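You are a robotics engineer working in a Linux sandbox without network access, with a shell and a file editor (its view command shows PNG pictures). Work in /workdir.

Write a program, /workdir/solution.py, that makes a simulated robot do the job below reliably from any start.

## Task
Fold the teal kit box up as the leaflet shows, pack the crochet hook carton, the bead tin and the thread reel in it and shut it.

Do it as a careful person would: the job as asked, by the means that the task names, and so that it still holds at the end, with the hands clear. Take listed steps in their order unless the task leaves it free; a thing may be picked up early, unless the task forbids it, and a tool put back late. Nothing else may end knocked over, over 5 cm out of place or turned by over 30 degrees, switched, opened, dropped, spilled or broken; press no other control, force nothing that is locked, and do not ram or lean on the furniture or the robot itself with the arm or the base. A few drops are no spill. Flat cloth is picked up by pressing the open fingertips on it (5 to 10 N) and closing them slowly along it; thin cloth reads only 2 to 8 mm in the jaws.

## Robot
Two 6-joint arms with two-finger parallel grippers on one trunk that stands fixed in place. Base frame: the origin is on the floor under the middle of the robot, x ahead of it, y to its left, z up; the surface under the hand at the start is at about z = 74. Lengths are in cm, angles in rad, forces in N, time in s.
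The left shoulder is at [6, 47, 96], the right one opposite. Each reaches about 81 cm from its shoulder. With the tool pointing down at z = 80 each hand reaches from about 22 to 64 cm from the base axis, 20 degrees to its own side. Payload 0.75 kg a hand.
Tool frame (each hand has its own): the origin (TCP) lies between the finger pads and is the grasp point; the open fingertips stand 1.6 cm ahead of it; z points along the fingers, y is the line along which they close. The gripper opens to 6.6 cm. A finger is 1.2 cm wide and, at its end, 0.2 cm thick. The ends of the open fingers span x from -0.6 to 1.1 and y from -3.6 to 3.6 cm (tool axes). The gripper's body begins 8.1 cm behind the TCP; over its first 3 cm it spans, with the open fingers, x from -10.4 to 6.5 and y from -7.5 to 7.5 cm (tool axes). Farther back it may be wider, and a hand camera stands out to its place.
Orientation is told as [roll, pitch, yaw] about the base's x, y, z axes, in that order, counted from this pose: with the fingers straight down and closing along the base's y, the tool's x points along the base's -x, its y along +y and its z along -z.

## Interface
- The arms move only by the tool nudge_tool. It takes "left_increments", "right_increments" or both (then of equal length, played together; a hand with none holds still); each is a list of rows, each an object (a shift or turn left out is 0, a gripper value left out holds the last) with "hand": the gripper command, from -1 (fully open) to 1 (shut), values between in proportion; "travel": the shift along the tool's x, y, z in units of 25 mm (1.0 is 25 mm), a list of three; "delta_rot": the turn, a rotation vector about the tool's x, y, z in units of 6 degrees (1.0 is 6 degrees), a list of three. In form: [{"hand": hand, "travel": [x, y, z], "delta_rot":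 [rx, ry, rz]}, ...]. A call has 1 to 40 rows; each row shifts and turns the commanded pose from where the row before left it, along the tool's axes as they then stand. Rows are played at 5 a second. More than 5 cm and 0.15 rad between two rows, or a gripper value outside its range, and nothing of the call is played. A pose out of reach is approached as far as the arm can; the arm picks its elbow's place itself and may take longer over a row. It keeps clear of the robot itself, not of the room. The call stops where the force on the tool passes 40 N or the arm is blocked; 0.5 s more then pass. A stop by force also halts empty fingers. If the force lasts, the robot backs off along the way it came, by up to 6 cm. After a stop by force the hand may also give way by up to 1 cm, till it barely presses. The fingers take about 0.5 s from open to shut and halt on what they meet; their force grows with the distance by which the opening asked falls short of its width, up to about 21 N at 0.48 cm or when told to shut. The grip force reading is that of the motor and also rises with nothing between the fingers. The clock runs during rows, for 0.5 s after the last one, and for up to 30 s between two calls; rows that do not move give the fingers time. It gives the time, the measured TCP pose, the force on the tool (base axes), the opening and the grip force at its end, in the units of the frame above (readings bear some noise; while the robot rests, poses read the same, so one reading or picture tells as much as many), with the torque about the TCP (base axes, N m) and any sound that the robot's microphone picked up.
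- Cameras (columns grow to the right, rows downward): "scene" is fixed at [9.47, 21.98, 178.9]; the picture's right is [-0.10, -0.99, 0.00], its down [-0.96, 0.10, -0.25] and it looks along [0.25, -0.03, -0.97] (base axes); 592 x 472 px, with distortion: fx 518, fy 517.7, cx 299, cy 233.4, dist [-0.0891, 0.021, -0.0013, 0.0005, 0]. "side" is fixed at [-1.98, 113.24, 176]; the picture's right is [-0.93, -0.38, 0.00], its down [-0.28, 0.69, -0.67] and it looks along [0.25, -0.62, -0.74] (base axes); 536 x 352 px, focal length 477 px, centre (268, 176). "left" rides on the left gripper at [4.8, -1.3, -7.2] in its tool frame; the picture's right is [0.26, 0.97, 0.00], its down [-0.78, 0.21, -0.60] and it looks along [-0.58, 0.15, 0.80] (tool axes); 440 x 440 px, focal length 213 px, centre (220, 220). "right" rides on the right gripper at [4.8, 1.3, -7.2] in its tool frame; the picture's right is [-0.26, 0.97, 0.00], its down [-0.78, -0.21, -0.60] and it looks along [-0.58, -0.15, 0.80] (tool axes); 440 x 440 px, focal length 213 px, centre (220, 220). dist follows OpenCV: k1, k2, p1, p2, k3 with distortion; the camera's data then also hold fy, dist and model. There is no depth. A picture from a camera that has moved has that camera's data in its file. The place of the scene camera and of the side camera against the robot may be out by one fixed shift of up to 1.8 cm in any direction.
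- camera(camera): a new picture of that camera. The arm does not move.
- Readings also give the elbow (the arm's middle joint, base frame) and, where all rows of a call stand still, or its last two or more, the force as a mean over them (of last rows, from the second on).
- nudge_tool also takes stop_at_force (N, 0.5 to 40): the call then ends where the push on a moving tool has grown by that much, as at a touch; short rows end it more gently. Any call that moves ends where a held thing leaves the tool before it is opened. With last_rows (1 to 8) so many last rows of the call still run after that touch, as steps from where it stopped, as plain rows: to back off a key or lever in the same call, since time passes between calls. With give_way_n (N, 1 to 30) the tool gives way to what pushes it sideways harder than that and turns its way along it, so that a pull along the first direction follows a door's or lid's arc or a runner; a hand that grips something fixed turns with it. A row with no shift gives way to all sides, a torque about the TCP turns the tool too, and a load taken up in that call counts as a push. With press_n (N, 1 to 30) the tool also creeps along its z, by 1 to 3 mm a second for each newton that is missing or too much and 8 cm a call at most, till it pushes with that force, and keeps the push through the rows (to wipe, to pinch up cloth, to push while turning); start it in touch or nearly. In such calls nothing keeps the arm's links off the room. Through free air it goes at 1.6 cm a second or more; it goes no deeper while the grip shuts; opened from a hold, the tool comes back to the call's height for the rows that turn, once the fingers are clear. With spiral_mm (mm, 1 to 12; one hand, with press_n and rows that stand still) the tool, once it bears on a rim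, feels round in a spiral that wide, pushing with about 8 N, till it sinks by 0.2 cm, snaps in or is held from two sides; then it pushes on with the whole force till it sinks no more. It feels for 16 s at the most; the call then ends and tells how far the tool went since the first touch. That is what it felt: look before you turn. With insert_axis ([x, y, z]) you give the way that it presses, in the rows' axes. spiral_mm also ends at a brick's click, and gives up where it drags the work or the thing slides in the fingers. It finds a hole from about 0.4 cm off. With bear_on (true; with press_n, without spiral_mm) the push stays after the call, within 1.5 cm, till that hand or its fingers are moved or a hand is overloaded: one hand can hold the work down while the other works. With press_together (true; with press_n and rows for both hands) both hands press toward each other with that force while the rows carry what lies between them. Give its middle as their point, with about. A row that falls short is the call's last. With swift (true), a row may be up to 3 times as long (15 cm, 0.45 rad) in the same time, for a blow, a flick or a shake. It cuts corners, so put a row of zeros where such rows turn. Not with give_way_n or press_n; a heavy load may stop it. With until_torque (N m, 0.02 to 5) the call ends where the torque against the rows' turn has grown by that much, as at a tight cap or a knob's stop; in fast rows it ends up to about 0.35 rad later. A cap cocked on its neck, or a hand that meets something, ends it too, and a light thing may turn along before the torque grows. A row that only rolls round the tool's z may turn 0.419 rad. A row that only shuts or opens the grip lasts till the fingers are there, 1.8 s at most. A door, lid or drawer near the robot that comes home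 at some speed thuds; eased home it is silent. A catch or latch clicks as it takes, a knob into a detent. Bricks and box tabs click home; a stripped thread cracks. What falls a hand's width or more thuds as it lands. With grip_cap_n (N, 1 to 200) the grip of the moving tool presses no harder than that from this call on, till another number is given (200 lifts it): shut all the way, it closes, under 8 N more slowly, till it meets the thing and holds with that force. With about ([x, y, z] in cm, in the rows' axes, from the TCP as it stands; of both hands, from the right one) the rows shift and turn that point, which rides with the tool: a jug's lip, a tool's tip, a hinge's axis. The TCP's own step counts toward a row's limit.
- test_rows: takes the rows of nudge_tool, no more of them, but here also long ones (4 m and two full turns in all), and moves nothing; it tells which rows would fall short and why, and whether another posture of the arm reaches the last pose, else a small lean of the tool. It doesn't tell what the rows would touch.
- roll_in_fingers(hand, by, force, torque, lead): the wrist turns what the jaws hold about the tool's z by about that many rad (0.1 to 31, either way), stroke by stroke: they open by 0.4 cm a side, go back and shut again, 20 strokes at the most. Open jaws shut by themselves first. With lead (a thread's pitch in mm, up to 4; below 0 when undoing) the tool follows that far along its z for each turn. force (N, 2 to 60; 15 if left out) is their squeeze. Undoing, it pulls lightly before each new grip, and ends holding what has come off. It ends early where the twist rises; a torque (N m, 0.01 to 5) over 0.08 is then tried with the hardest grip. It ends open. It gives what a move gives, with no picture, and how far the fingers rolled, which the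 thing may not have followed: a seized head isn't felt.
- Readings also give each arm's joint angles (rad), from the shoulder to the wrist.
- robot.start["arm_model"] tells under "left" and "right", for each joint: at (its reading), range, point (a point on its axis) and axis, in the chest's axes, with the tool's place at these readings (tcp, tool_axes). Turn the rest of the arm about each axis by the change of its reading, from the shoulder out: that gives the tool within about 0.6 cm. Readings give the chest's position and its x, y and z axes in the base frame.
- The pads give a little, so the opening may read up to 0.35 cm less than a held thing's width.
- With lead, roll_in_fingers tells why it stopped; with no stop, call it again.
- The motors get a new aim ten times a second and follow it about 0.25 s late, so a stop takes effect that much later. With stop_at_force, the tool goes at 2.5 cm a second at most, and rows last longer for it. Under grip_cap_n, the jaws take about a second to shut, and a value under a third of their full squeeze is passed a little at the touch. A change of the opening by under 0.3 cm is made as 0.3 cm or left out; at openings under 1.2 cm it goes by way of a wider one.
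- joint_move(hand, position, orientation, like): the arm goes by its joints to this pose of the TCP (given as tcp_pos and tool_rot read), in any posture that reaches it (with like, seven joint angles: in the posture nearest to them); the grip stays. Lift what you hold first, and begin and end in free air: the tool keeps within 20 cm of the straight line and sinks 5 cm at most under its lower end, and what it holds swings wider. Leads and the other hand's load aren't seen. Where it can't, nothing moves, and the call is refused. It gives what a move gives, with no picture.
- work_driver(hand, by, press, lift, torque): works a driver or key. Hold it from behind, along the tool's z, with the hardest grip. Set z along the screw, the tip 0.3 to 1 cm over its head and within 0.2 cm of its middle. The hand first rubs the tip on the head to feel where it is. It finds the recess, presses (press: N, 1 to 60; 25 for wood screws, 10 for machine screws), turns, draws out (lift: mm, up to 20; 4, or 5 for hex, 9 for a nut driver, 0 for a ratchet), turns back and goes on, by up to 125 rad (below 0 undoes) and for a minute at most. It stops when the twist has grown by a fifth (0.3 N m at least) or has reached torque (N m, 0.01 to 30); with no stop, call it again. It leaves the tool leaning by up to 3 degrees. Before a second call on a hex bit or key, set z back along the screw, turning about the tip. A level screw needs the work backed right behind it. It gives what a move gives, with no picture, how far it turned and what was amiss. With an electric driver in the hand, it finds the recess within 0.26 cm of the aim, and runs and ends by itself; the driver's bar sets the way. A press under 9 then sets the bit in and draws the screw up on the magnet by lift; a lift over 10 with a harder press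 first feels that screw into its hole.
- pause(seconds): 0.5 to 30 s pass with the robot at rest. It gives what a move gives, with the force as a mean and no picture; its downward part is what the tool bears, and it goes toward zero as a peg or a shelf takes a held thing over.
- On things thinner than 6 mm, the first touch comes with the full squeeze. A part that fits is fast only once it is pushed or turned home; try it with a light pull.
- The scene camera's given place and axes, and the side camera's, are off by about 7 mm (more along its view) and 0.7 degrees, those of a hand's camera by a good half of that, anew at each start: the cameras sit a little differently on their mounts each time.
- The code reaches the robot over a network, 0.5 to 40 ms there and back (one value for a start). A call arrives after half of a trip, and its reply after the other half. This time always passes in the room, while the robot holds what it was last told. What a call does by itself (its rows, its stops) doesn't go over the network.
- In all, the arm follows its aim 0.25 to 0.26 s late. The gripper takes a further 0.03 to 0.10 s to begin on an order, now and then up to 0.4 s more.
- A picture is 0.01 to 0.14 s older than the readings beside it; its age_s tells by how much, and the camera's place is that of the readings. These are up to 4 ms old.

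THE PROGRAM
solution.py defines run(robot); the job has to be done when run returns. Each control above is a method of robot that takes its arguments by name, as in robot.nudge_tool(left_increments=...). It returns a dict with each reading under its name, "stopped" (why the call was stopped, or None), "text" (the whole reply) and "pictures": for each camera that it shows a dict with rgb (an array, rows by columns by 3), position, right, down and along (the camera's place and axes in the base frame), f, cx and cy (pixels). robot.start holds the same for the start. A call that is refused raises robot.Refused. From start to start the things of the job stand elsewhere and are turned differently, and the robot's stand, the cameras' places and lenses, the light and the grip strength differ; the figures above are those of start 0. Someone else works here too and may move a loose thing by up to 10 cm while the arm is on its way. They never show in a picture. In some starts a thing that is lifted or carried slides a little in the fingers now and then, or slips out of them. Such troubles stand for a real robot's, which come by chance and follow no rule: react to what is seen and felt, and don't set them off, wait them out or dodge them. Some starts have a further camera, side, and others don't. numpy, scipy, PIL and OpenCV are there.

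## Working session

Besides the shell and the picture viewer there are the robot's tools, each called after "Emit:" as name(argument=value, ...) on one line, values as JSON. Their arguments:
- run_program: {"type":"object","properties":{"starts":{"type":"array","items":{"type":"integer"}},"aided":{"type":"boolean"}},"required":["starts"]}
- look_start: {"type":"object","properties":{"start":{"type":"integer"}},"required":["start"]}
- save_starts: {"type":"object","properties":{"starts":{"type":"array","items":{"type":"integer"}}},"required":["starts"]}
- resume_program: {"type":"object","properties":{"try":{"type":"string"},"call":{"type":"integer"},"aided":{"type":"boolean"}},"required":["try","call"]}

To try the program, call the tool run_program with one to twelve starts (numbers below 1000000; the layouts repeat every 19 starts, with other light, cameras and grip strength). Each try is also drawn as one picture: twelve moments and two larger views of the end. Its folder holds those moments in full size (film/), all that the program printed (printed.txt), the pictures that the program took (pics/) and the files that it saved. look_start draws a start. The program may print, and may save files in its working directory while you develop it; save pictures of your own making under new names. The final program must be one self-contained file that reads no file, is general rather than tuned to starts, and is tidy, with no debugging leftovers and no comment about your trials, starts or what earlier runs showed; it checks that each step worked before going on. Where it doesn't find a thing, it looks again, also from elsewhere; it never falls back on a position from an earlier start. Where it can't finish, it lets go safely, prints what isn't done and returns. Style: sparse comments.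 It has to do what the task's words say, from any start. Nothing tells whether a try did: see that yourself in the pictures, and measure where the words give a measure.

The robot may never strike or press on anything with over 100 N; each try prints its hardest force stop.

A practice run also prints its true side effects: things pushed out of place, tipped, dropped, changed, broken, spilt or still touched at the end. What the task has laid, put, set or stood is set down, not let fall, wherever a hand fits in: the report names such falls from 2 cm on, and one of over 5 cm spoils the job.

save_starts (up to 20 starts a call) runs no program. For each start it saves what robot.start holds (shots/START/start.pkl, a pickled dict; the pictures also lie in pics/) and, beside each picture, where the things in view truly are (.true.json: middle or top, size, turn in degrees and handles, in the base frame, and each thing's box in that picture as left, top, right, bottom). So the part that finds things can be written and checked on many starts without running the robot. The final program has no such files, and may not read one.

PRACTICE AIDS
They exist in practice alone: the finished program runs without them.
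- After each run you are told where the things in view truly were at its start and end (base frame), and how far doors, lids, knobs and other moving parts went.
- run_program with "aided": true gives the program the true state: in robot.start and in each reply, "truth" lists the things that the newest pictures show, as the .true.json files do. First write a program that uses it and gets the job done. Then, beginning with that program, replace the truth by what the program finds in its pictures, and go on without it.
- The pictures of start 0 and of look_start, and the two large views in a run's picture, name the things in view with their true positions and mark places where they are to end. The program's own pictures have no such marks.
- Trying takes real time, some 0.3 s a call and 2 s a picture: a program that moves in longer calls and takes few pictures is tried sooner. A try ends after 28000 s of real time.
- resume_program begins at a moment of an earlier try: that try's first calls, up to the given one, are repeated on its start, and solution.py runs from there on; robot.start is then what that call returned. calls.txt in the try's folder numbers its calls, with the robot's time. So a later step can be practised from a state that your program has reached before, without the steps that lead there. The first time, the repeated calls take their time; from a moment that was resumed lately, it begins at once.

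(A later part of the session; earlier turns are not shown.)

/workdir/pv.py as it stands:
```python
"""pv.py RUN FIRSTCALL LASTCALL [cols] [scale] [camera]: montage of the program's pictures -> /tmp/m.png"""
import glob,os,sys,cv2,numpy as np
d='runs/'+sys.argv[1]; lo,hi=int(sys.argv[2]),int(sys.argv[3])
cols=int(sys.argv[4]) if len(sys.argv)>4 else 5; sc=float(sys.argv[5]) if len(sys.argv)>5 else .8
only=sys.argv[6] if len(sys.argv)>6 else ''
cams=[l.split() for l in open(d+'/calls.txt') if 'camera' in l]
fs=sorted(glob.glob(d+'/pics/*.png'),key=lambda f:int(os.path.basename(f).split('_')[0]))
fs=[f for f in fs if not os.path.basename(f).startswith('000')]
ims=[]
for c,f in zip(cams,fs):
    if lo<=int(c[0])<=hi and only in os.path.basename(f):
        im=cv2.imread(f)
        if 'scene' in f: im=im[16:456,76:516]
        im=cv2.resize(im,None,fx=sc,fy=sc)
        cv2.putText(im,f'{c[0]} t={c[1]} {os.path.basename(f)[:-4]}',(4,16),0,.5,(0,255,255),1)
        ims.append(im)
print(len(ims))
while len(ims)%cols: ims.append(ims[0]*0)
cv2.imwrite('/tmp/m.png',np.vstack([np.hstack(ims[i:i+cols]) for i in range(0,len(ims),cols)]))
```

Emit:
run_program(starts=[152,153,154,155,156,157,158,159,160,161])

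```text
start 152: the program ran to its end; ended at 1120 s after 639 calls; force stops 2, the hardest at 40 N; side effects: none; picture: runs/097_start152/film.png
truly, at the start (base frame, cm): teal kit box middle [35.3, 33.7, 74.1], turned 17.0 degrees; crochet hook carton middle [38.2, -11.5, 74.8], turned -20.0 degrees; teal kit box inside top [35.3, 33.8, 74.2], turned 17.0 degrees; bead tin middle [29.8, -0.2, 74.9], turned -77.0 degrees; thread reel middle [52.9, 10.4, 74.9], turned -125.0 degrees; teal kit box left front ear middle [27.9, 19.7, 74.1], turned to -0.0 degrees (shut 90.0, open 0.0); teal kit box inner wall middle [40.4, 17.5, 74.1], turned to -0.0 degrees (shut 90.0, open 0.0); teal kit box left side middle [24.6, 30.3, 74.1], turned to -0.0 degrees (shut 90.0, open 0.0); teal kit box wall top middle [39.6, 20.2, 74.1], turned to -0.0 degrees (shut 90.0, open 0.0); teal kit box back wall middle [32.0, 44.4, 74.1], turned to -0.0 degrees (shut 90.0, open 0.0); teal kit box front wall middle [38.7, 23.1, 74.1], turned to -0.0 degrees (shut 90.0, open 0.0); teal kit box left back ear middle [21.3, 40.9, 74.1], turned to 0.0 degrees (shut 90.0, open 0.0); teal kit box right side middle [46.1, 37.1, 74.1], turned to -0.0 degrees (shut 90.0, open 0.0); teal kit box right back ear middle [42.8, 47.7, 74.1], turned to 0.0 degrees (shut 90.0, open 0.0); teal kit box right front ear middle [49.4, 26.4, 74.1], turned to -0.0 degrees (shut 90.0, open 0.0); teal kit box lid middle [28.8, 54.7, 74.1], turned to 0.0 degrees (shut 90.0, open 0.0)
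truly, at the end (base frame, cm): teal kit box middle [40.4, -2.2, 74.1], turned 1.0 degrees; crochet hook carton middle [39.9, 0.8, 75.0], turned 1.0 degrees; bead tin middle [36.8, -4.4, 75.1], turned -121.0 degrees; thread reel middle [44.0, -4.6, 75.1], turned -157.0 degrees; small bead cup middle [44.0, -58.5, 75.3], turned -90.0 degrees; cone seat middle [40.0, -68.0, 75.1], turned -90.0 degrees; lime thread cone middle [49.0, -67.0, 79.9], turned -90.0 degrees; kit box leaflet middle [65.1, 41.2, 87.3], turned -89.0 degrees; cone seat middle [40.0, -77.0, 75.1], turned -90.0 degrees; teal kit box wall top middle [40.5, -10.5, 79.5], turned to 95.1 degrees (shut 90.0, open 0.0); teal kit box left front ear middle [34.8, -10.5, 76.8], turned to 89.6 degrees (shut 90.0, open 0.0); violet thread cone middle [49.0, -77.0, 79.9], turned -90.0 degrees; teal kit box front wall middle [40.5, -10.7, 76.8], turned to 89.5 degrees (shut 90.0, open 0.0); teal kit box inner wall middle [40.4, -10.2, 76.8], turned to 84.2 degrees (shut 90.0, open 0.0); teal kit box lid flap middle [40.4, -9.8, 76.7], turned to 85.8 degrees (shut 90.0, open 0.0); teal kit box right front ear middle [46.1, -10.4, 76.8], turned to 89.6 degrees (shut 90.0, open 0.0)
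truly, parts that move: teal kit box left front ear turns from 90 (shut) to 0 (open) degrees: -0 at the start, -53.7 to 160.5 on the way, 89.6 at the end; teal kit box inner wall turns from 90 (shut) to 0 (open) degrees: -0 at the start, -0.1 to 132.1 on the way, 84.2 at the end; teal kit box left side turns from 90 (shut) to 0 (open) degrees: -0 at the start, -0 to 155.5 on the way, 89.8 at the end; teal kit box wall top turns from 90 (shut) to 0 (open) degrees: -0 at the start, -0.2 to 96.5 on the way, 95.1 at the end; teal kit box back wall turns from 90 (shut) to 0 (open) degrees: -0 at the start, -10.1 to 90.5 on the way, 87.9 at the end; teal kit box front wall turns from 90 (shut) to 0 (open) degrees: -0 at the start, -0.2 to 90.6 on the way, 89.5 at the end; teal kit box left back ear turns from 90 (shut) to 0 (open) degrees: 0 at the start, -53.7 to 92.4 on the way, 89.5 at the end; teal kit box right side turns from 90 (shut) to 0 (open) degrees: -0 at the start, -0 to 155.3 on the way, 89.8 at the end

start 153: the program ran to its end; ended at 1063 s after 606 calls; force stops 2, the hardest at 40 N; side effects: none; picture: runs/097_start153/film.png
truly, at the start (base frame, cm): teal kit box middle [35.8, 16.9, 74.1], turned 11.0 degrees; crochet hook carton middle [33.2, -21.2, 74.8], turned -4.0 degrees; teal kit box inside top [35.8, 17.0, 74.2], turned 11.0 degrees; bead tin middle [35.0, -11.1, 74.9], turned -81.0 degrees; thread reel middle [45.2, -8.0, 74.9], turned -93.0 degrees; teal kit box front wall middle [37.9, 5.9, 74.1], turned to -0.0 degrees (shut 90.0, open 0.0); teal kit box wall top middle [38.4, 3.0, 74.1], turned to -0.0 degrees (shut 90.0, open 0.0); teal kit box left side middle [24.7, 14.8, 74.1], turned to -0.0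 degrees (shut 90.0, open 0.0); teal kit box left front ear middle [26.8, 3.8, 74.1], turned to -0.0 degrees (shut 90.0, open 0.0); teal kit box inner wall middle [39.0, 0.2, 74.1], turned to -0.0 degrees (shut 90.0, open 0.0); teal kit box right side middle [46.9, 19.0, 74.1], turned to -0.0 degrees (shut 90.0, open 0.0); teal kit box right front ear middle [49.0, 8.0, 74.1], turned to -0.0 degrees (shut 90.0, open 0.0); teal kit box back wall middle [33.7, 27.9, 74.1], turned to -0.0 degrees (shut 90.0, open 0.0); teal kit box left back ear middle [22.7, 25.7, 74.1], turned to 0.0 degrees (shut 90.0, open 0.0); teal kit box right back ear middle [44.8, 29.9, 74.1], turned to 0.0 degrees (shut 90.0, open 0.0); teal kit box lid middle [31.7, 38.5, 74.1], turned to 0.0 degrees (shut 90.0, open 0.0)
truly, at the end (base frame, cm): teal kit box middle [38.4, -0.6, 74.1], turned 0.0 degrees; crochet hook carton middle [38.1, 2.6, 75.0], turned -1.0 degrees; teal kit box inside top [38.4, -0.4, 74.2], turned 0.0 degrees; bead tin middle [34.8, -2.7, 75.1], turned -81.0 degrees; thread reel middle [42.4, -3.0, 75.1], turned -138.0 degrees; small bead cup middle [44.0, -68.5, 75.3], turned -90.0 degrees; teal kit box wall top middle [38.4, -8.8, 79.5], turned to 94.8 degrees (shut 90.0, open 0.0); teal kit box left front ear middle [32.7, -8.8, 76.8], turned to 89.6 degrees (shut 90.0, open 0.0); cone seat middle [40.0, -78.0, 75.1], turned -90.0 degrees; teal kit box left back ear middle [32.7, 7.7, 76.8], turned to 89.5 degrees (shut 90.0, open 0.0); lime thread cone middle [49.0, -77.0, 79.9], turned -90.0 degrees; teal kit box front wall middle [38.4, -9.0, 76.8], turned to 89.5 degrees (shut 90.0, open 0.0); teal kit box back wall middle [38.4, 8.0, 76.8], turned to 87.9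 degrees (shut 90.0, open 0.0); teal kit box inner wall middle [38.4, -8.5, 76.8], turned to 84.4 degrees (shut 90.0, open 0.0); teal kit box lid flap middle [38.4, -8.2, 76.6], turned to 85.6 degrees (shut 90.0, open 0.0); teal kit box right front ear middle [44.0, -8.8, 76.8], turned to 89.6 degrees (shut 90.0, open 0.0)
truly, parts that move: teal kit box front wall turns from 90 (shut) to 0 (open) degrees: -0 at the start, -0.2 to 90.6 on the way, 89.5 at the end; teal kit box wall top turns from 90 (shut) to 0 (open) degrees: -0 at the start, -1.5 to 96.2 on the way, 94.8 at the end; teal kit box left side turns from 90 (shut) to 0 (open) degrees: -0 at the start, -0 to 158.6 on the way, 89.7 at the end; teal kit box left front ear turns from 90 (shut) to 0 (open) degrees: -0 at the start, -62.7 to 159.3 on the way, 89.6 at the end; teal kit box inner wall turns from 90 (shut) to 0 (open) degrees: -0 at the start, -0.6 to 133.2 on the way, 84.4 at the end; teal kit box right side turns from 90 (shut) to 0 (open) degrees: -0 at the start, -0 to 155.4 on the way, 89.7 at the end; teal kit box right front ear turns from 90 (shut) to 0 (open) degrees: -0 at the start, -49.4 to 157.4 on the way, 89.6 at the end; teal kit box back wall turns from 90 (shut) to 0 (open) degrees: -0 at the start, -11.8 to 90.5 on the way, 87.9 at the end

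start 154: the program ran to its end; ended at 1054 s after 618 calls; force stops 4, the hardest at 41 N; side effects: none; picture: runs/097_start154/film.png
truly, at the start (base frame, cm): teal kit box middle [46.5, 6.9, 74.1], turned -5.0 degrees; crochet hook carton middle [48.7, -27.4, 74.8], turned 29.0 degrees; teal kit box inside top [46.5, 7.0, 74.2], turned -5.0 degrees; bead tin middle [43.2, -17.1, 74.9], turned -57.0 degrees; thread reel middle [59.7, -13.8, 74.9], turned -64.0 degrees; teal kit box left side middle [35.2, 7.9, 74.1], turned to -0.0 degrees (shut 90.0, open 0.0); teal kit box left back ear middle [36.2, 18.9, 74.1], turned to 0.0 degrees (shut 90.0, open 0.0); teal kit box left front ear middle [34.3, -3.2, 74.1], turned to -0.0 degrees (shut 90.0, open 0.0); teal kit box back wall middle [47.5, 18.0, 74.1], turned to -0.0 degrees (shut 90.0, open 0.0); teal kit box left lid wing middle [38.1, 30.0, 74.1], turned to 0.0 degrees (shut 90.0, open 0.0); teal kit box front wall middle [45.6, -4.2, 74.1], turned to -0.0 degrees (shut 90.0, open 0.0); teal kit box wall top middle [45.3, -7.2, 74.1], turned to -0.0 degrees (shut 90.0, open 0.0); teal kit box lid middle [48.4, 28.8, 74.1], turned to 0.0 degrees (shut 90.0, open 0.0); teal kit box inner wall middle [45.1, -10.0, 74.1], turned to -0.0 degrees (shut 90.0, open 0.0); teal kit box right side middle [57.8, 5.9, 74.1], turned to -0.0 degrees (shut 90.0, open 0.0); teal kit box right back ear middle [58.7, 17.0, 74.1], turned to 0.0 degrees (shut 90.0, open 0.0)
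truly, at the end (base frame, cm): teal kit box middle [40.3, -0.4, 74.1], turned 0.0 degrees; crochet hook carton middle [40.1, 2.6, 75.0], turned 0.0 degrees; teal kit box inside top [40.3, -0.3, 74.2], turned 0.0 degrees; bead tin middle [36.7, -2.6, 75.1], turned -76.0 degrees; thread reel middle [43.9, -2.8, 75.1], turned -19.0 degrees; teal kit box wall top middle [40.3, -8.6, 79.5], turned to 95.1 degrees (shut 90.0, open 0.0); teal kit box left back ear middle [34.6, 7.9, 76.8], turned to 89.5 degrees (shut 90.0, open 0.0); teal kit box left front ear middle [34.6, -8.6, 76.8], turned to 89.6 degrees (shut 90.0, open 0.0); teal kit box back wall middle [40.3, 8.2, 76.8], turned to 87.8 degrees (shut 90.0, open 0.0); teal kit box front wall middle [40.3, -8.9, 76.8], turned to 89.5 degrees (shut 90.0, open 0.0); teal kit box inner wall middle [40.3, -8.3, 76.8], turned to 84.1 degrees (shut 90.0, open 0.0); teal kit box lid flap middle [40.3, -8.0, 77.0], turned to 87.1 degrees (shut 90.0, open 0.0)
truly, parts that move: teal kit box left side turns from 90 (shut) to 0 (open) degrees: -0 at the start, -0 to 156.7 on the way, 89.8 at the end; teal kit box left back ear turns from 90 (shut) to 0 (open) degrees: 0 at the start, -56.4 to 92.4 on the way, 89.5 at the end; teal kit box left front ear turns from 90 (shut) to 0 (open) degrees: -0 at the start, -56.5 to 160 on the way, 89.6 at the end; teal kit box back wall turns from 90 (shut) to 0 (open) degrees: -0 at the start, -9.2 to 90.5 on the way, 87.8 at the end; teal kit box left lid wing turns from 90 (shut) to 0 (open) degrees: 0 at the start, 0 to 158.5 on the way, 92.1 at the end; teal kit box front wall turns from 90 (shut) to 0 (open) degrees: -0 at the start, -0.2 to 90.6 on the way, 89.5 at the end;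 teal kit box wall top turns from 90 (shut) to 0 (open) degrees: -0 at the start, -0.2 to 96.2 on the way, 95.1 at the end; teal kit box lid turns from 90 (shut) to 0 (open) degrees: 0 at the start, -0.2 to 94.2 on the way, 92.8 at the end

start 155: the program ran to its end; ended at 962 s after 541 calls; force stops 5, the hardest at 40 N; side effects: none; picture: runs/097_start155/film.png
truly, at the start (base frame, cm): teal kit box middle [38.4, 22.2, 74.1], turned 19.0 degrees; crochet hook carton middle [36.2, -20.3, 74.8], turned -15.0 degrees; teal kit box inside top [38.4, 22.3, 74.2], turned 19.0 degrees; bead tin middle [29.8, -10.9, 74.9], turned -96.0 degrees; thread reel middle [38.3, -8.7, 74.9], turned -57.0 degrees; teal kit box left front ear middle [31.5, 7.9, 74.1], turned to -0.0 degrees (shut 90.0, open 0.0); teal kit box left side middle [27.7, 18.4, 74.1], turned to -0.0 degrees (shut 90.0, open 0.0); teal kit box front wall middle [42.1, 11.7, 74.1], turned to -0.0 degrees (shut 90.0, open 0.0); teal kit box wall top middle [43.1, 8.9, 74.1], turned to -0.0 degrees (shut 90.0, open 0.0); teal kit box inner wall middle [44.1, 6.2, 74.1], turned to -0.0 degrees (shut 90.0, open 0.0); teal kit box left back ear middle [24.1, 28.9, 74.1], turned to 0.0 degrees (shut 90.0, open 0.0); teal kit box right front ear middle [52.7, 15.4, 74.1], turned to -0.0 degrees (shut 90.0, open 0.0); teal kit box back wall middle [34.7, 32.7, 74.1], turned to -0.0 degrees (shut 90.0, open 0.0); teal kit box right side middle [49.1, 26.0, 74.1], turned to -0.0 degrees (shut 90.0, open 0.0); teal kit box right back ear middle [45.3, 36.4, 74.1], turned to 0.0 degrees (shut 90.0, open 0.0); teal kit box left lid wing middle [21.2, 39.8, 74.1], turned to 0.0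 degrees (shut 90.0, open 0.0)
truly, at the end (base frame, cm): teal kit box middle [38.9, -0.6, 74.1], turned 0.0 degrees; crochet hook carton middle [38.9, 3.1, 75.0], turned 0.0 degrees; teal kit box inside top [38.9, -0.5, 74.2], turned 0.0 degrees; bead tin middle [35.0, -2.9, 75.1], turned -143.0 degrees; thread reel middle [42.6, -3.1, 75.1], turned -34.0 degrees; teal kit box wall top middle [38.9, -8.9, 79.5], turned to 95.4 degrees (shut 90.0, open 0.0); cone seat middle [40.0, -78.0, 75.1], turned -90.0 degrees; teal kit box left front ear middle [33.2, -8.8, 76.8], turned to 89.6 degrees (shut 90.0, open 0.0); lime thread cone middle [49.0, -77.0, 79.9], turned -90.0 degrees; teal kit box front wall middle [38.9, -9.1, 76.8], turned to 89.5 degrees (shut 90.0, open 0.0); teal kit box left back ear middle [33.2, 7.7, 76.8], turned to 89.5 degrees (shut 90.0, open 0.0); teal kit box inner wall middle [38.9, -8.6, 76.8], turned to 83.8 degrees (shut 90.0, open 0.0); teal kit box back wall middle [39.0, 7.9, 76.8], turned to 87.9 degrees (shut 90.0, open 0.0); teal kit box lid flap middle [38.9, -8.2, 76.6], turned to 85.6 degrees (shut 90.0, open 0.0); teal kit box right front ear middle [44.5, -8.9, 76.8], turned to 89.6 degrees (shut 90.0, open 0.0)
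truly, parts that move: teal kit box left front ear turns from 90 (shut) to 0 (open) degrees: -0 at the start, -45.3 to 159.3 on the way, 89.6 at the end; teal kit box left side turns from 90 (shut) to 0 (open) degrees: -0 at the start, -0 to 154.1 on the way, 89.8 at the end; teal kit box front wall turns from 90 (shut) to 0 (open) degrees: -0 at the start, -0.2 to 90.6 on the way, 89.5 at the end; teal kit box wall top turns from 90 (shut) to 0 (open) degrees: -0 at the start, -0.1 to 96.3 on the way, 95.4 at the end; teal kit box inner wall turns from 90 (shut) to 0 (open) degrees: -0 at the start, -0.1 to 106.7 on the way, 83.8 at the end; teal kit box left back ear turns from 90 (shut) to 0 (open) degrees: 0 at the start, -45.2 to 94 on the way, 89.5 at the end; teal kit box right front ear turns from 90 (shut) to 0 (open) degrees: -0 at the start, -53.5 to 159.1 on the way, 89.6 at the end; teal kit box back wall turns from 90 (shut) to 0 (open) degrees: -0 at the start, -15.7 to 90.5 on the way, 87.9 at the end

start 156: the program ran to its end; ended at 1067 s after 642 calls; force stops 3, the hardest at 40 N; side effects: none; picture: runs/097_start156/film.png
truly, at the start (base frame, cm): teal kit box middle [43.5, 23.8, 74.1], turned -20.0 degrees; crochet hook carton middle [39.6, -14.7, 74.8], turned 4.0 degrees; teal kit box inside top [43.6, 23.9, 74.2], turned -20.0 degrees; bead tin middle [33.0, -0.7, 74.9], turned -108.0 degrees; thread reel middle [46.8, -2.3, 74.9], turned -85.0 degrees; teal kit box front wall middle [39.7, 13.3, 74.1], turned to -0.0 degrees (shut 90.0, open 0.0); teal kit box wall top middle [38.7, 10.6, 74.1], turned to -0.0 degrees (shut 90.0, open 0.0); teal kit box left side middle [32.9, 27.7, 74.1], turned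 to -0.0 degrees (shut 90.0, open 0.0); teal kit box left front ear middle [29.1, 17.2, 74.1], turned to -0.0 degrees (shut 90.0, open 0.0); teal kit box inner wall middle [37.8, 7.8, 74.1], turned to -0.0 degrees (shut 90.0, open 0.0); teal kit box right side middle [54.2, 20.0, 74.1], turned to -0.0 degrees (shut 90.0, open 0.0); teal kit box right front ear middle [50.3, 9.5, 74.1], turned to -0.0 degrees (shut 90.0, open 0.0); teal kit box back wall middle [47.3, 34.3, 74.1], turned to -0.0 degrees (shut 90.0, open 0.0); teal kit box left back ear middle [36.7, 38.1, 74.1], turned to 0.0 degrees (shut 90.0, open 0.0); teal kit box right back ear middle [57.9, 30.4, 74.1], turned to 0.0 degrees (shut 90.0, open 0.0); teal kit box lid middle [51.0, 44.5, 74.1], turned to 0.0 degrees (shut 90.0, open 0.0)
truly, at the end (base frame, cm): teal kit box middle [39.2, -0.3, 74.1], turned 0.0 degrees; crochet hook carton middle [39.1, 2.9, 75.0], turned -1.0 degrees; teal kit box inside top [39.2, -0.2, 74.2], turned 0.0 degrees; bead tin middle [35.5, -2.6, 75.1], turned -131.0 degrees; thread reel middle [43.2, -2.1, 75.1], turned -64.0 degrees; small bead cup middle [49.0, -63.5, 75.3], turned -90.0 degrees; cone seat middle [45.0, -73.0, 75.1], turned -90.0 degrees; teal kit box wall top middle [39.2, -8.5, 79.5], turned to 95.1 degrees (shut 90.0, open 0.0); teal kit box left front ear middle [33.5, -8.5, 76.8], turned to 89.6 degrees (shut 90.0, open 0.0); lime thread cone middle [54.0, -72.0, 79.9], turned -90.0 degrees; teal kit box front wall middle [39.1, -8.8, 76.8], turned to 89.5 degrees (shut 90.0, open 0.0); teal kit box left back ear middle [33.6, 8.0, 76.8], turned to 89.5 degrees (shut 90.0, open 0.0); teal kit box inner wall middle [39.2, -8.3, 76.8], turned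 to 84.1 degrees (shut 90.0, open 0.0); teal kit box lid flap middle [39.2, -7.9, 76.7], turned to 85.8 degrees (shut 90.0, open 0.0); teal kit box back wall middle [39.3, 8.3, 76.8], turned to 87.9 degrees (shut 90.0, open 0.0); teal kit box right front ear middle [44.8, -8.6, 76.8], turned to 89.6 degrees (shut 90.0, open 0.0)
truly, parts that move: teal kit box front wall turns from 90 (shut) to 0 (open) degrees: -0 at the start, -0.2 to 90.6 on the way, 89.5 at the end; teal kit box wall top turns from 90 (shut) to 0 (open) degrees: -0 at the start, -0.1 to 96.3 on the way, 95.1 at the end; teal kit box left side turns from 90 (shut) to 0 (open) degrees: -0 at the start, -0 to 151.8 on the way, 89.8 at the end; teal kit box left front ear turns from 90 (shut) to 0 (open) degrees: -0 at the start, -34.7 to 160.3 on the way, 89.6 at the end; teal kit box inner wall turns from 90 (shut) to 0 (open) degrees: -0 at the start, -0.1 to 137.4 on the way, 84.1 at the end; teal kit box right side turns from 90 (shut) to 0 (open) degrees: -0 at the start, -0 to 155.8 on the way, 89.8 at the end; teal kit box right front ear turns from 90 (shut) to 0 (open) degrees: -0 at the start, -54.1 to 160.5 on the way, 89.6 at the end; teal kit box back wall turns from 90 (shut) to 0 (open) degrees: -0 at the start, -13.6 to 90.5 on the way, 87.9 at the end

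start 157: the program ran to its end; ended at 1100 s after 657 calls; force stops 2, the hardest at 40 N; side effects: none; picture: runs/097_start157/film.png
truly, at the start (base frame, cm): teal kit box middle [46.8, 6.6, 74.1], turned -1.0 degrees; crochet hook carton middle [41.3, -33.9, 74.8], turned -35.0 degrees; teal kit box inside top [46.8, 6.7, 74.2], turned -1.0 degrees; bead tin middle [33.6, -22.1, 74.9], turned -60.0 degrees; thread reel middle [55.9, -17.4, 74.9], turned -78.0 degrees; teal kit box left side middle [35.5, 6.8, 74.1], turned to -0.0 degrees (shut 90.0, open 0.0); teal kit box left front ear middle [35.3, -4.3, 74.1], turned to -0.0 degrees (shut 90.0, open 0.0); teal kit box left back ear middle [35.7, 17.9, 74.1], turned to 0.0 degrees (shut 90.0, open 0.0); teal kit box front wall middle [46.6, -4.6, 74.1], turned to -0.0 degrees (shut 90.0, open 0.0); teal kit box wall top middle [46.5, -7.5, 74.1], turned to -0.0 degrees (shut 90.0, open 0.0); teal kit box inner wall middle [46.4, -10.4, 74.1], turned to -0.0 degrees (shut 90.0, open 0.0); teal kit box back wall middle [47.0, 17.8, 74.1], turned to -0.0 degrees (shut 90.0, open 0.0); teal kit box left lid wing middle [36.8, 29.1, 74.1], turned to 0.0 degrees (shut 90.0, open 0.0); teal kit box right side middle [58.1, 6.4, 74.1], turned to -0.0 degrees (shut 90.0, open 0.0); teal kit box right front ear middle [57.8, -4.8, 74.1], turned to -0.0 degrees (shut 90.0, open 0.0)
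truly, at the end (base frame, cm): teal kit box middle [39.5, -0.2, 74.1], turned 2.0 degrees; crochet hook carton middle [39.1, 3.3, 75.0], turned 1.0 degrees; teal kit box inside top [39.5, -0.1, 74.2], turned 2.0 degrees; bead tin middle [35.6, -2.4, 75.1], turned -105.0 degrees; thread reel middle [43.1, -2.5, 75.1], turned -57.0 degrees; teal kit box wall top middle [39.8, -8.5, 79.5], turned to 95.2 degrees (shut 90.0, open 0.0); teal kit box left front ear middle [34.1, -8.6, 76.8], turned to 89.6 degrees (shut 90.0, open 0.0); teal kit box front wall middle [39.8, -8.7, 76.8], turned to 89.5 degrees (shut 90.0, open 0.0); teal kit box left back ear middle [33.5, 7.8, 76.8], turned to 89.5 degrees (shut 90.0, open 0.0); teal kit box inner wall middle [39.8, -8.2, 76.8], turned to 84.0 degrees (shut 90.0, open 0.0); teal kit box lid flap middle [39.8, -7.8, 76.6], turned to 85.6 degrees (shut 90.0, open 0.0); teal kit box back wall middle [39.3, 8.3, 76.8], turned to 87.9 degrees (shut 90.0, open 0.0); teal kit box right front ear middle [45.5, -8.3, 76.8], turned to 89.6 degrees (shut 90.0, open 0.0)
truly, parts that move: teal kit box left side turns from 90 (shut) to 0 (open) degrees: -0 at the start, -0 to 157.7 on the way, 89.8 at the end; teal kit box left front ear turns from 90 (shut) to 0 (open) degrees: -0 at the start, -57.6 to 159.3 on the way, 89.6 at the end; teal kit box left back ear turns from 90 (shut) to 0 (open) degrees: 0 at the start, -57.8 to 90.1 on the way, 89.5 at the end; teal kit box front wall turns from 90 (shut) to 0 (open) degrees: -0 at the start, -0.2 to 90.6 on the way, 89.5 at the end; teal kit box wall top turns from 90 (shut) to 0 (open) degrees: -0 at the start, -0.1 to 96.2 on the way, 95.2 at the end; teal kit box inner wall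 turns from 90 (shut) to 0 (open) degrees: -0 at the start, -0.1 to 136.4 on the way, 84 at the end; teal kit box back wall turns from 90 (shut) to 0 (open) degrees: -0 at the start, -9.1 to 90.5 on the way, 87.9 at the end; teal kit box left lid wing turns from 90 (shut) to 0 (open) degrees: 0 at the start, 0 to 160.3 on the way, 94.7 at the end

start 158: the program ran to its end; ended at 999 s after 591 calls; force stops 1, the hardest at 40 N; side effects: none; picture: runs/097_start158/film.png
truly, at the start (base frame, cm): teal kit box middle [38.8, 19.3, 74.1], turned -35.0 degrees; crochet hook carton middle [39.6, -18.6, 74.8], turned -3.0 degrees; teal kit box inside top [38.8, 19.4, 74.2], turned -35.0 degrees; bead tin middle [29.3, -2.3, 74.9], turned -103.0 degrees; thread reel middle [38.6, -4.8, 74.9], turned -60.0 degrees; teal kit box back wall middle [45.1, 28.4, 74.1], turned to -0.0 degrees (shut 90.0, open 0.0); teal kit box left side middle [29.5, 25.7, 74.1], turned to -0.0 degrees (shut 90.0, open 0.0); teal kit box left back ear middle [35.9, 34.8, 74.1], turned to 0.0 degrees (shut 90.0, open 0.0); teal kit box right side middle [48.1, 12.8, 74.1], turned to -0.0 degrees (shut 90.0, open 0.0); teal kit box front wall middle [32.4, 10.1, 74.1], turned to -0.0 degrees (shut 90.0, open 0.0); teal kit box right back ear middle [54.4, 22.0, 74.1], turned to 0.0 degrees (shut 90.0, open 0.0); teal kit box left front ear middle [23.1, 16.6, 74.1], turned to -0.0 degrees (shut 90.0, open 0.0); teal kit box wall top middle [30.7, 7.7, 74.1], turned to -0.0 degrees (shut 90.0, open 0.0); teal kit box lid middle [51.3, 37.3, 74.1], turned to 0.0 degrees (shut 90.0, open 0.0); teal kit box right front ear middle [41.7, 3.7, 74.1], turned to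 -0.0 degrees (shut 90.0, open 0.0); teal kit box inner wall middle [29.1, 5.3, 74.1], turned to -0.0 degrees (shut 90.0, open 0.0)
truly, at the end (base frame, cm): teal kit box middle [38.0, -1.0, 74.1], turned -1.0 degrees; crochet hook carton middle [37.8, 2.1, 75.0], turned 0.0 degrees; teal kit box inside top [38.0, -0.9, 74.2], turned -1.0 degrees; bead tin middle [34.2, -3.3, 75.1], turned -149.0 degrees; thread reel middle [42.1, -3.6, 75.1], turned -104.0 degrees; small bead cup middle [49.0, -68.5, 75.3], turned -90.0 degrees; teal kit box wall top middle [37.9, -9.3, 79.5], turned to 94.8 degrees (shut 90.0, open 0.0); teal kit box left front ear middle [32.2, -9.2, 76.8], turned to 89.6 degrees (shut 90.0, open 0.0); teal kit box front wall middle [37.9, -9.5, 76.8], turned to 89.5 degrees (shut 90.0, open 0.0); teal kit box left back ear middle [32.4, 7.3, 76.8], turned to 89.5 degrees (shut 90.0, open 0.0); teal kit box inner wall middle [37.9, -9.0, 76.8], turned to 84.4 degrees (shut 90.0, open 0.0); cone seat middle [45.0, -78.0, 75.1], turned -90.0 degrees; teal kit box back wall middle [38.1, 7.5, 76.8], turned to 87.9 degrees (shut 90.0, open 0.0); teal kit box lid flap middle [37.9, -8.7, 76.6], turned to 85.7 degrees (shut 90.0, open 0.0); teal kit box right front ear middle [43.6, -9.4, 76.8], turned to 89.6 degrees (shut 90.0, open 0.0); lime thread cone middle [54.0, -77.0, 79.9], turned -90.0 degrees
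truly, parts that move: teal kit box back wall turns from 90 (shut) to 0 (open) degrees: -0 at the start, -10.8 to 90.5 on the way, 87.9 at the end; teal kit box left side turns from 90 (shut) to 0 (open) degrees: -0 at the start, -0 to 157.9 on the way, 89.8 at the end; teal kit box left back ear turns from 90 (shut) to 0 (open) degrees: 0 at the start, -58.1 to 90.2 on the way, 89.5 at the end; teal kit box right side turns from 90 (shut) to 0 (open) degrees: -0 at the start, -0 to 151.1 on the way, 89.8 at the end; teal kit box front wall turns from 90 (shut) to 0 (open) degrees: -0 at the start, -0.2 to 90.6 on the way, 89.5 at the end; teal kit box right back ear turns from 90 (shut) to 0 (open) degrees: 0 at the start, -31.2 to 90.1 on the way, 89.5 at the end; teal kit box left front ear turns from 90 (shut) to 0 (open) degrees: -0 at the start, -57.9 to 158.7 on the way, 89.6 at the end; teal kit box wall top turns from 90 (shut) to 0 (open) degrees: -0 at the start, -0.4 to 96.3 on the way, 94.8 at the end

start 159: the program ran to its end; ended at 1211 s after 675 calls; force stops 1, the hardest at 40 N; side effects: none; picture: runs/097_start159/film.png
truly, at the start (base frame, cm): teal kit box middle [45.0, 18.6, 74.1], turned 3.0 degrees; crochet hook carton middle [50.2, -17.2, 74.8], turned 13.0 degrees; teal kit box inside top [45.0, 18.7, 74.2], turned 3.0 degrees; bead tin middle [37.2, -10.7, 74.9], turned -88.0 degrees; thread reel middle [50.9, -6.4, 74.9], turned -121.0 degrees; teal kit box left side middle [33.7, 17.9, 74.1], turned to -0.0 degrees (shut 90.0, open 0.0); teal kit box left front ear middle [34.4, 6.7, 74.1], turned to -0.0 degrees (shut 90.0, open 0.0); teal kit box front wall middle [45.6, 7.4, 74.1], turned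 to -0.0 degrees (shut 90.0, open 0.0); teal kit box left back ear middle [33.0, 29.0, 74.1], turned to 0.0 degrees (shut 90.0, open 0.0); teal kit box wall top middle [45.8, 4.5, 74.1], turned to -0.0 degrees (shut 90.0, open 0.0); teal kit box inner wall middle [46.0, 1.6, 74.1], turned to -0.0 degrees (shut 90.0, open 0.0); teal kit box back wall middle [44.3, 29.7, 74.1], turned to -0.0 degrees (shut 90.0, open 0.0); teal kit box right side middle [56.3, 19.2, 74.1], turned to -0.0 degrees (shut 90.0, open 0.0); teal kit box right front ear middle [56.9, 8.1, 74.1], turned to -0.0 degrees (shut 90.0, open 0.0); teal kit box left lid wing middle [33.2, 40.2, 74.1], turned to 0.0 degrees (shut 90.0, open 0.0); teal kit box right back ear middle [55.5, 30.3, 74.1], turned to 0.0 degrees (shut 90.0, open 0.0)
truly, at the end (base frame, cm): teal kit box middle [38.0, -1.7, 74.1], turned 1.0 degrees; crochet hook carton middle [37.8, 1.6, 75.0], turned 1.0 degrees; teal kit box inside top [38.0, -1.5, 74.2], turned 1.0 degrees; bead tin middle [34.4, -4.1, 75.1], turned -88.0 degrees; thread reel middle [41.4, -3.9, 75.1], turned -15.0 degrees; teal kit box wall top middle [38.1, -9.9, 79.5], turned to 95.3 degrees (shut 90.0, open 0.0); teal kit box left front ear middle [32.5, -10.0, 76.8], turned to 89.6 degrees (shut 90.0, open 0.0); teal kit box front wall middle [38.2, -10.1, 76.8], turned to 89.5 degrees (shut 90.0, open 0.0); small bead cup middle [54.0, -68.5, 75.3], turned -90.0 degrees; teal kit box inner wall middle [38.1, -9.6, 76.8], turned to 83.9 degrees (shut 90.0, open 0.0); teal kit box lid flap middle [38.1, -9.3, 76.8], turned to 86.4 degrees (shut 90.0, open 0.0); teal kit box left back ear middle [32.0, 6.5, 76.8], turned to 89.5 degrees (shut 90.0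, open 0.0); teal kit box right front ear middle [43.8, -9.8, 76.8], turned to 89.6 degrees (shut 90.0, open 0.0); teal kit box back wall middle [37.8, 6.9, 76.8], turned to 87.8 degrees (shut 90.0, open 0.0)
truly, parts that move: teal kit box left side turns from 90 (shut) to 0 (open) degrees: -0 at the start, -0 to 153.1 on the way, 89.8 at the end; teal kit box left front ear turns from 90 (shut) to 0 (open) degrees: -0 at the start, -40.7 to 161.1 on the way, 89.6 at the end; teal kit box front wall turns from 90 (shut) to 0 (open) degrees: -0 at the start, -0.2 to 90.6 on the way, 89.5 at the end; teal kit box left back ear turns from 90 (shut) to 0 (open) degrees: 0 at the start, -40.6 to 90.8 on the way, 89.5 at the end; teal kit box wall top turns from 90 (shut) to 0 (open) degrees: -0 at the start, -0.3 to 96.8 on the way, 95.3 at the end; teal kit box inner wall turns from 90 (shut) to 0 (open) degrees: -0 at the start, -0.1 to 126.2 on the way, 83.9 at the end; teal kit box back wall turns from 90 (shut) to 0 (open) degrees: -0 at the start, -15.4 to 90.5 on the way, 87.8 at the end; teal kit box right side turns from 90 (shut) to 0 (open) degrees: -0 at the start, -0 to 148.6 on the way, 89.8 at the end
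Stopped, as the lid does not stay shut. Not done: shut the lid.

start 160: the program ran to its end; ended at 1113 s after 649 calls; force stops 0; side effects: none; picture: runs/097_start160/film.png
truly, at the start (base frame, cm): teal kit box middle [44.6, 20.3, 74.1], turned 4.0 degrees; crochet hook carton middle [44.6, -14.8, 74.8], turned -8.0 degrees; teal kit box inside top [44.6, 20.4, 74.2], turned 4.0 degrees; bead tin middle [28.6, -8.7, 74.9], turned -98.0 degrees; thread reel middle [32.6, -1.0, 74.9], turned -67.0 degrees; teal kit box left side middle [33.3, 19.5, 74.1], turned to -0.0 degrees (shut 90.0, open 0.0); teal kit box back wall middle [43.7, 31.5, 74.1], turned to -0.0 degrees (shut 90.0, open 0.0); teal kit box left back ear middle [32.5, 30.5, 74.1], turned to 0.0 degrees (shut 90.0, open 0.0); teal kit box front wall middle [45.5, 9.2, 74.1], turned to -0.0 degrees (shut 90.0, open 0.0); teal kit box left front ear middle [34.2, 8.3, 74.1], turned to -0.0 degrees (shut 90.0, open 0.0); teal kit box right side middle [55.9, 21.2, 74.1], turned to -0.0 degrees (shut 90.0, open 0.0); teal kit box right back ear middle [55.0, 32.3, 74.1], turned to 0.0 degrees (shut 90.0, open 0.0); teal kit box wall top middle [45.7, 6.3, 74.1], turned to -0.0 degrees (shut 90.0, open 0.0); teal kit box lid middle [42.9, 42.2, 74.1], turned to 0.0 degrees (shut 90.0, open 0.0); teal kit box left lid wing middle [32.5, 41.8, 74.1], turned to 0.0 degrees (shut 90.0, open 0.0); teal kit box inner wall middle [45.9, 3.4, 74.1], turned to -0.0 degrees (shut 90.0, open 0.0)
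truly, at the end (base frame, cm): teal kit box middle [38.9, -1.4, 74.1], turned 0.0 degrees; crochet hook carton middle [38.9, 2.0, 75.0], turned 0.0 degrees; teal kit box inside top [38.9, -1.3, 74.2], turned 0.0 degrees; bead tin middle [35.3, -3.6, 75.1], turned -143.0 degrees; thread reel middle [42.7, -3.6, 75.1], turned -67.0 degrees; small bead cup middle [44.0, -68.5, 75.3], turned -90.0 degrees; teal kit box wall top middle [39.0, -9.6, 79.5], turned to 95.0 degrees (shut 90.0, open 0.0); teal kit box left front ear middle [33.3, -9.7, 76.8], turned to 89.6 degrees (shut 90.0, open 0.0); cone seat middle [40.0, -78.0, 75.1], turned -90.0 degrees; teal kit box front wall middle [39.0, -9.9, 76.8], turned to 89.5 degrees (shut 90.0, open 0.0); lime thread cone middle [49.0, -77.0, 79.9], turned -90.0 degrees; teal kit box inner wall middle [39.0, -9.4, 76.8], turned to 84.2 degrees (shut 90.0, open 0.0); teal kit box lid flap middle [39.0, -9.0, 76.9], turned to 86.7 degrees (shut 90.0, open 0.0); teal kit box left back ear middle [33.2, 6.8, 76.8], turned to 89.5 degrees (shut 90.0, open 0.0); teal kit box back wall middle [38.9, 7.2, 76.8], turned to 87.8 degrees (shut 90.0, open 0.0); teal kit box right front ear middle [44.7, -9.6, 76.8], turned to 89.6 degrees (shut 90.0, open 0.0)
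truly, parts that move: teal kit box left side turns from 90 (shut) to 0 (open) degrees: -0 at the start, -0 to 157.2 on the way, 89.8 at the end; teal kit box back wall turns from 90 (shut) to 0 (open) degrees: -0 at the start, -10.9 to 90.5 on the way, 87.8 at the end; teal kit box left back ear turns from 90 (shut) to 0 (open) degrees: 0 at the start, -57.6 to 90.7 on the way, 89.5 at the end; teal kit box front wall turns from 90 (shut) to 0 (open) degrees: -0 at the start, -0.2 to 90.6 on the way, 89.5 at the end; teal kit box left front ear turns from 90 (shut) to 0 (open) degrees: -0 at the start, -57.7 to 160.4 on the way, 89.6 at the end; teal kit box right side turns from 90 (shut) to 0 (open) degrees: -0 at the start, -0 to 154.4 on the way, 89.8 at the end; teal kit box right back ear turns from 90 (shut) to 0 (open) degrees: 0 at the start, -45.2 to 90.8 on the way, 89.5 at the end; teal kit box wall top turns from 90 (shut) to 0 (open) degrees: -0 at the start, -0.2 to 96.2 on the way, 95 at the end

start 161: the program ran to its end; ended at 1205 s after 702 calls; force stops 2, the hardest at 40 N; side effects: none; picture: runs/097_start161/film.png
truly, at the start (base frame, cm): teal kit box middle [43.2, 23.7, 74.1], turned 25.0 degrees; crochet hook carton middle [39.1, -11.5, 74.8], turned -7.0 degrees; teal kit box inside top [43.1, 23.9, 74.2], turned 25.0 degrees; bead tin middle [39.0, -1.9, 74.9], turned -103.0 degrees; thread reel middle [53.9, -0.1, 74.9], turned -122.0 degrees; teal kit box left front ear middle [37.6, 8.9, 74.1], turned to -0.0 degrees (shut 90.0, open 0.0); teal kit box back wall middle [38.5, 33.9, 74.1], turned to -0.0 degrees (shut 90.0, open 0.0); teal kit box right back ear middle [48.7, 38.5, 74.1], turned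 to 0.0 degrees (shut 90.0, open 0.0); teal kit box inner wall middle [50.3, 8.3, 74.1], turned to -0.0 degrees (shut 90.0, open 0.0); teal kit box right side middle [53.4, 28.5, 74.1], turned to -0.0 degrees (shut 90.0, open 0.0); teal kit box left back ear middle [28.3, 29.1, 74.1], turned to 0.0 degrees (shut 90.0, open 0.0); teal kit box lid middle [33.9, 43.7, 74.1], turned to 0.0 degrees (shut 90.0, open 0.0); teal kit box wall top middle [49.1, 10.9, 74.1], turned to -0.0 degrees (shut 90.0, open 0.0); teal kit box left side middle [32.9, 19.0, 74.1], turned to -0.0 degrees (shut 90.0, open 0.0); teal kit box front wall middle [47.8, 13.6, 74.1], turned to -0.0 degrees (shut 90.0, open 0.0); teal kit box right lid wing middle [43.2, 48.4, 74.1], turned to 0.0 degrees (shut 90.0, open 0.0)
truly, at the end (base frame, cm): teal kit box middle [39.6, -0.7, 74.1], turned 0.0 degrees; crochet hook carton middle [39.8, 2.6, 75.0], turned 1.0 degrees; teal kit box inside top [39.6, -0.6, 74.2], turned 0.0 degrees; bead tin middle [35.8, -2.9, 75.1], turned -104.0 degrees; thread reel middle [43.3, -2.8, 75.1], turned -168.0 degrees; cone seat middle [45.0, -73.0, 75.1], turned -90.0 degrees; lime thread cone middle [54.0, -72.0, 79.9], turned -90.0 degrees; teal kit box wall top middle [39.6, -9.0, 79.5], turned to 95.1 degrees (shut 90.0, open 0.0); teal kit box left front ear middle [33.9, -8.9, 76.8], turned to 89.6 degrees (shut 90.0, open 0.0); teal kit box front wall middle [39.6, -9.2, 76.8], turned to 89.5 degrees (shut 90.0, open 0.0); teal kit box left back ear middle [33.9, 7.6, 76.8], turned to 89.5 degrees (shut 90.0, open 0.0); teal kit box inner wall middle [39.6, -8.7, 76.8], turned to 84.2 degrees (shut 90.0, open 0.0); teal kit box lid flap middle [39.6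, -8.3, 76.7], turned to 86.2 degrees (shut 90.0, open 0.0); teal kit box back wall middle [39.7, 7.8, 76.8], turned to 87.9 degrees (shut 90.0, open 0.0)
truly, parts that move: teal kit box left front ear turns from 90 (shut) to 0 (open) degrees: -0 at the start, -51.1 to 158.3 on the way, 89.6 at the end; teal kit box back wall turns from 90 (shut) to 0 (open) degrees: -0 at the start, -10.9 to 90.5 on the way, 87.9 at the end; teal kit box right back ear turns from 90 (shut) to 0 (open) degrees: 0 at the start, -30.2 to 91.8 on the way, 89.5 at the end; teal kit box inner wall turns from 90 (shut) to 0 (open) degrees: -0 at the start, -0.1 to 139.5 on the way, 84.2 at the end; teal kit box right side turns from 90 (shut) to 0 (open) degrees: -0 at the start, -0 to 153.7 on the way, 89.8 at the end; teal kit box left back ear turns from 90 (shut) to 0 (open) degrees: 0 at the start, -51.2 to 91.9 on the way, 89.5 at the end; teal kit box lid turns from 90 (shut) to 0 (open) degrees: 0 at the start, -0.2 to 94.4 on the way, 93.7 at the end; teal kit box wall top turns from 90 (shut) to 0 (open) degrees: -0 at the start, -0.3 to 96.2 on the way, 95.1 at the end
```

```bash
cd /workdir; python3 pv.py 097_start159 600 675 6 0.6; tail -75 runs/097_start159/calls.txt | awk '{printf "%s %s %s | ", $1,$2,substr($4,1,3)} END{print ""}'
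```

```text
38
601 1043.4 cam | 602 1043.4 cam | 603 1049.3 nud | 604 1054.9 nud | 605 1054.9 cam | 606 1055.0 cam | 607 1059.0 nud | 608 1059.0 cam | 609 1059.0 cam | 610 1064.2 nud | 611 1064.2 cam | 612 1064.2 cam | 613 1073.9 nud | 614 1073.9 cam | 615 1074.0 cam | 616 1080.3 nud | 617 1080.3 cam | 618 1080.5 cam | 619 1082.1 nud | 620 1083.2 nud | 621 1087.8 nud | 622 1087.8 cam | 623 1087.9 cam | 624 1094.3 nud | 625 1097.0 nud | 626 1098.7 nud | 627 1103.0 nud | 628 1103.1 cam | 629 1103.1 cam | 630 1106.7 nud | 631 1107.8 nud | 632 1107.9 cam | 633 1107.9 cam | 634 1113.4 nud | 635 1115.5 nud | 636 1118.4 nud | 637 1118.5 cam | 638 1118.5 cam | 639 1125.3 nud | 640 1125.3 cam | 641 1125.4 cam | 642 1135.5 nud | 643 1135.5 cam | 644 1135.6 cam | 645 1142.2 nud | 646 1147.8 nud | 647 1147.8 cam | 648 1147.9 cam | 649 1152.0 nud | 650 1152.0 cam | 651 1152.0 cam | 652 1159.4 nud | 653 1159.4 cam | 654 1159.5 cam | 655 1170.3 nud | 656 1170.4 cam | 657 1170.4 cam | 658 1177.7 nud | 659 1177.8 cam | 660 1177.9 cam | 661 1180.5 nud | 662 1181.6 nud | 663 1186.0 nud | 664 1186.0 cam | 665 1186.1 cam | 666 1191.9 nud | 667 1194.7 nud | 668 1196.2 nud | 669 1200.5 nud | 670 1201.9 nud | 671 1201.9 cam | 672 1202.0 cam | 673 1205.4 nud | 674 1206.6 nud | 675 1210.9 nud | 
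```

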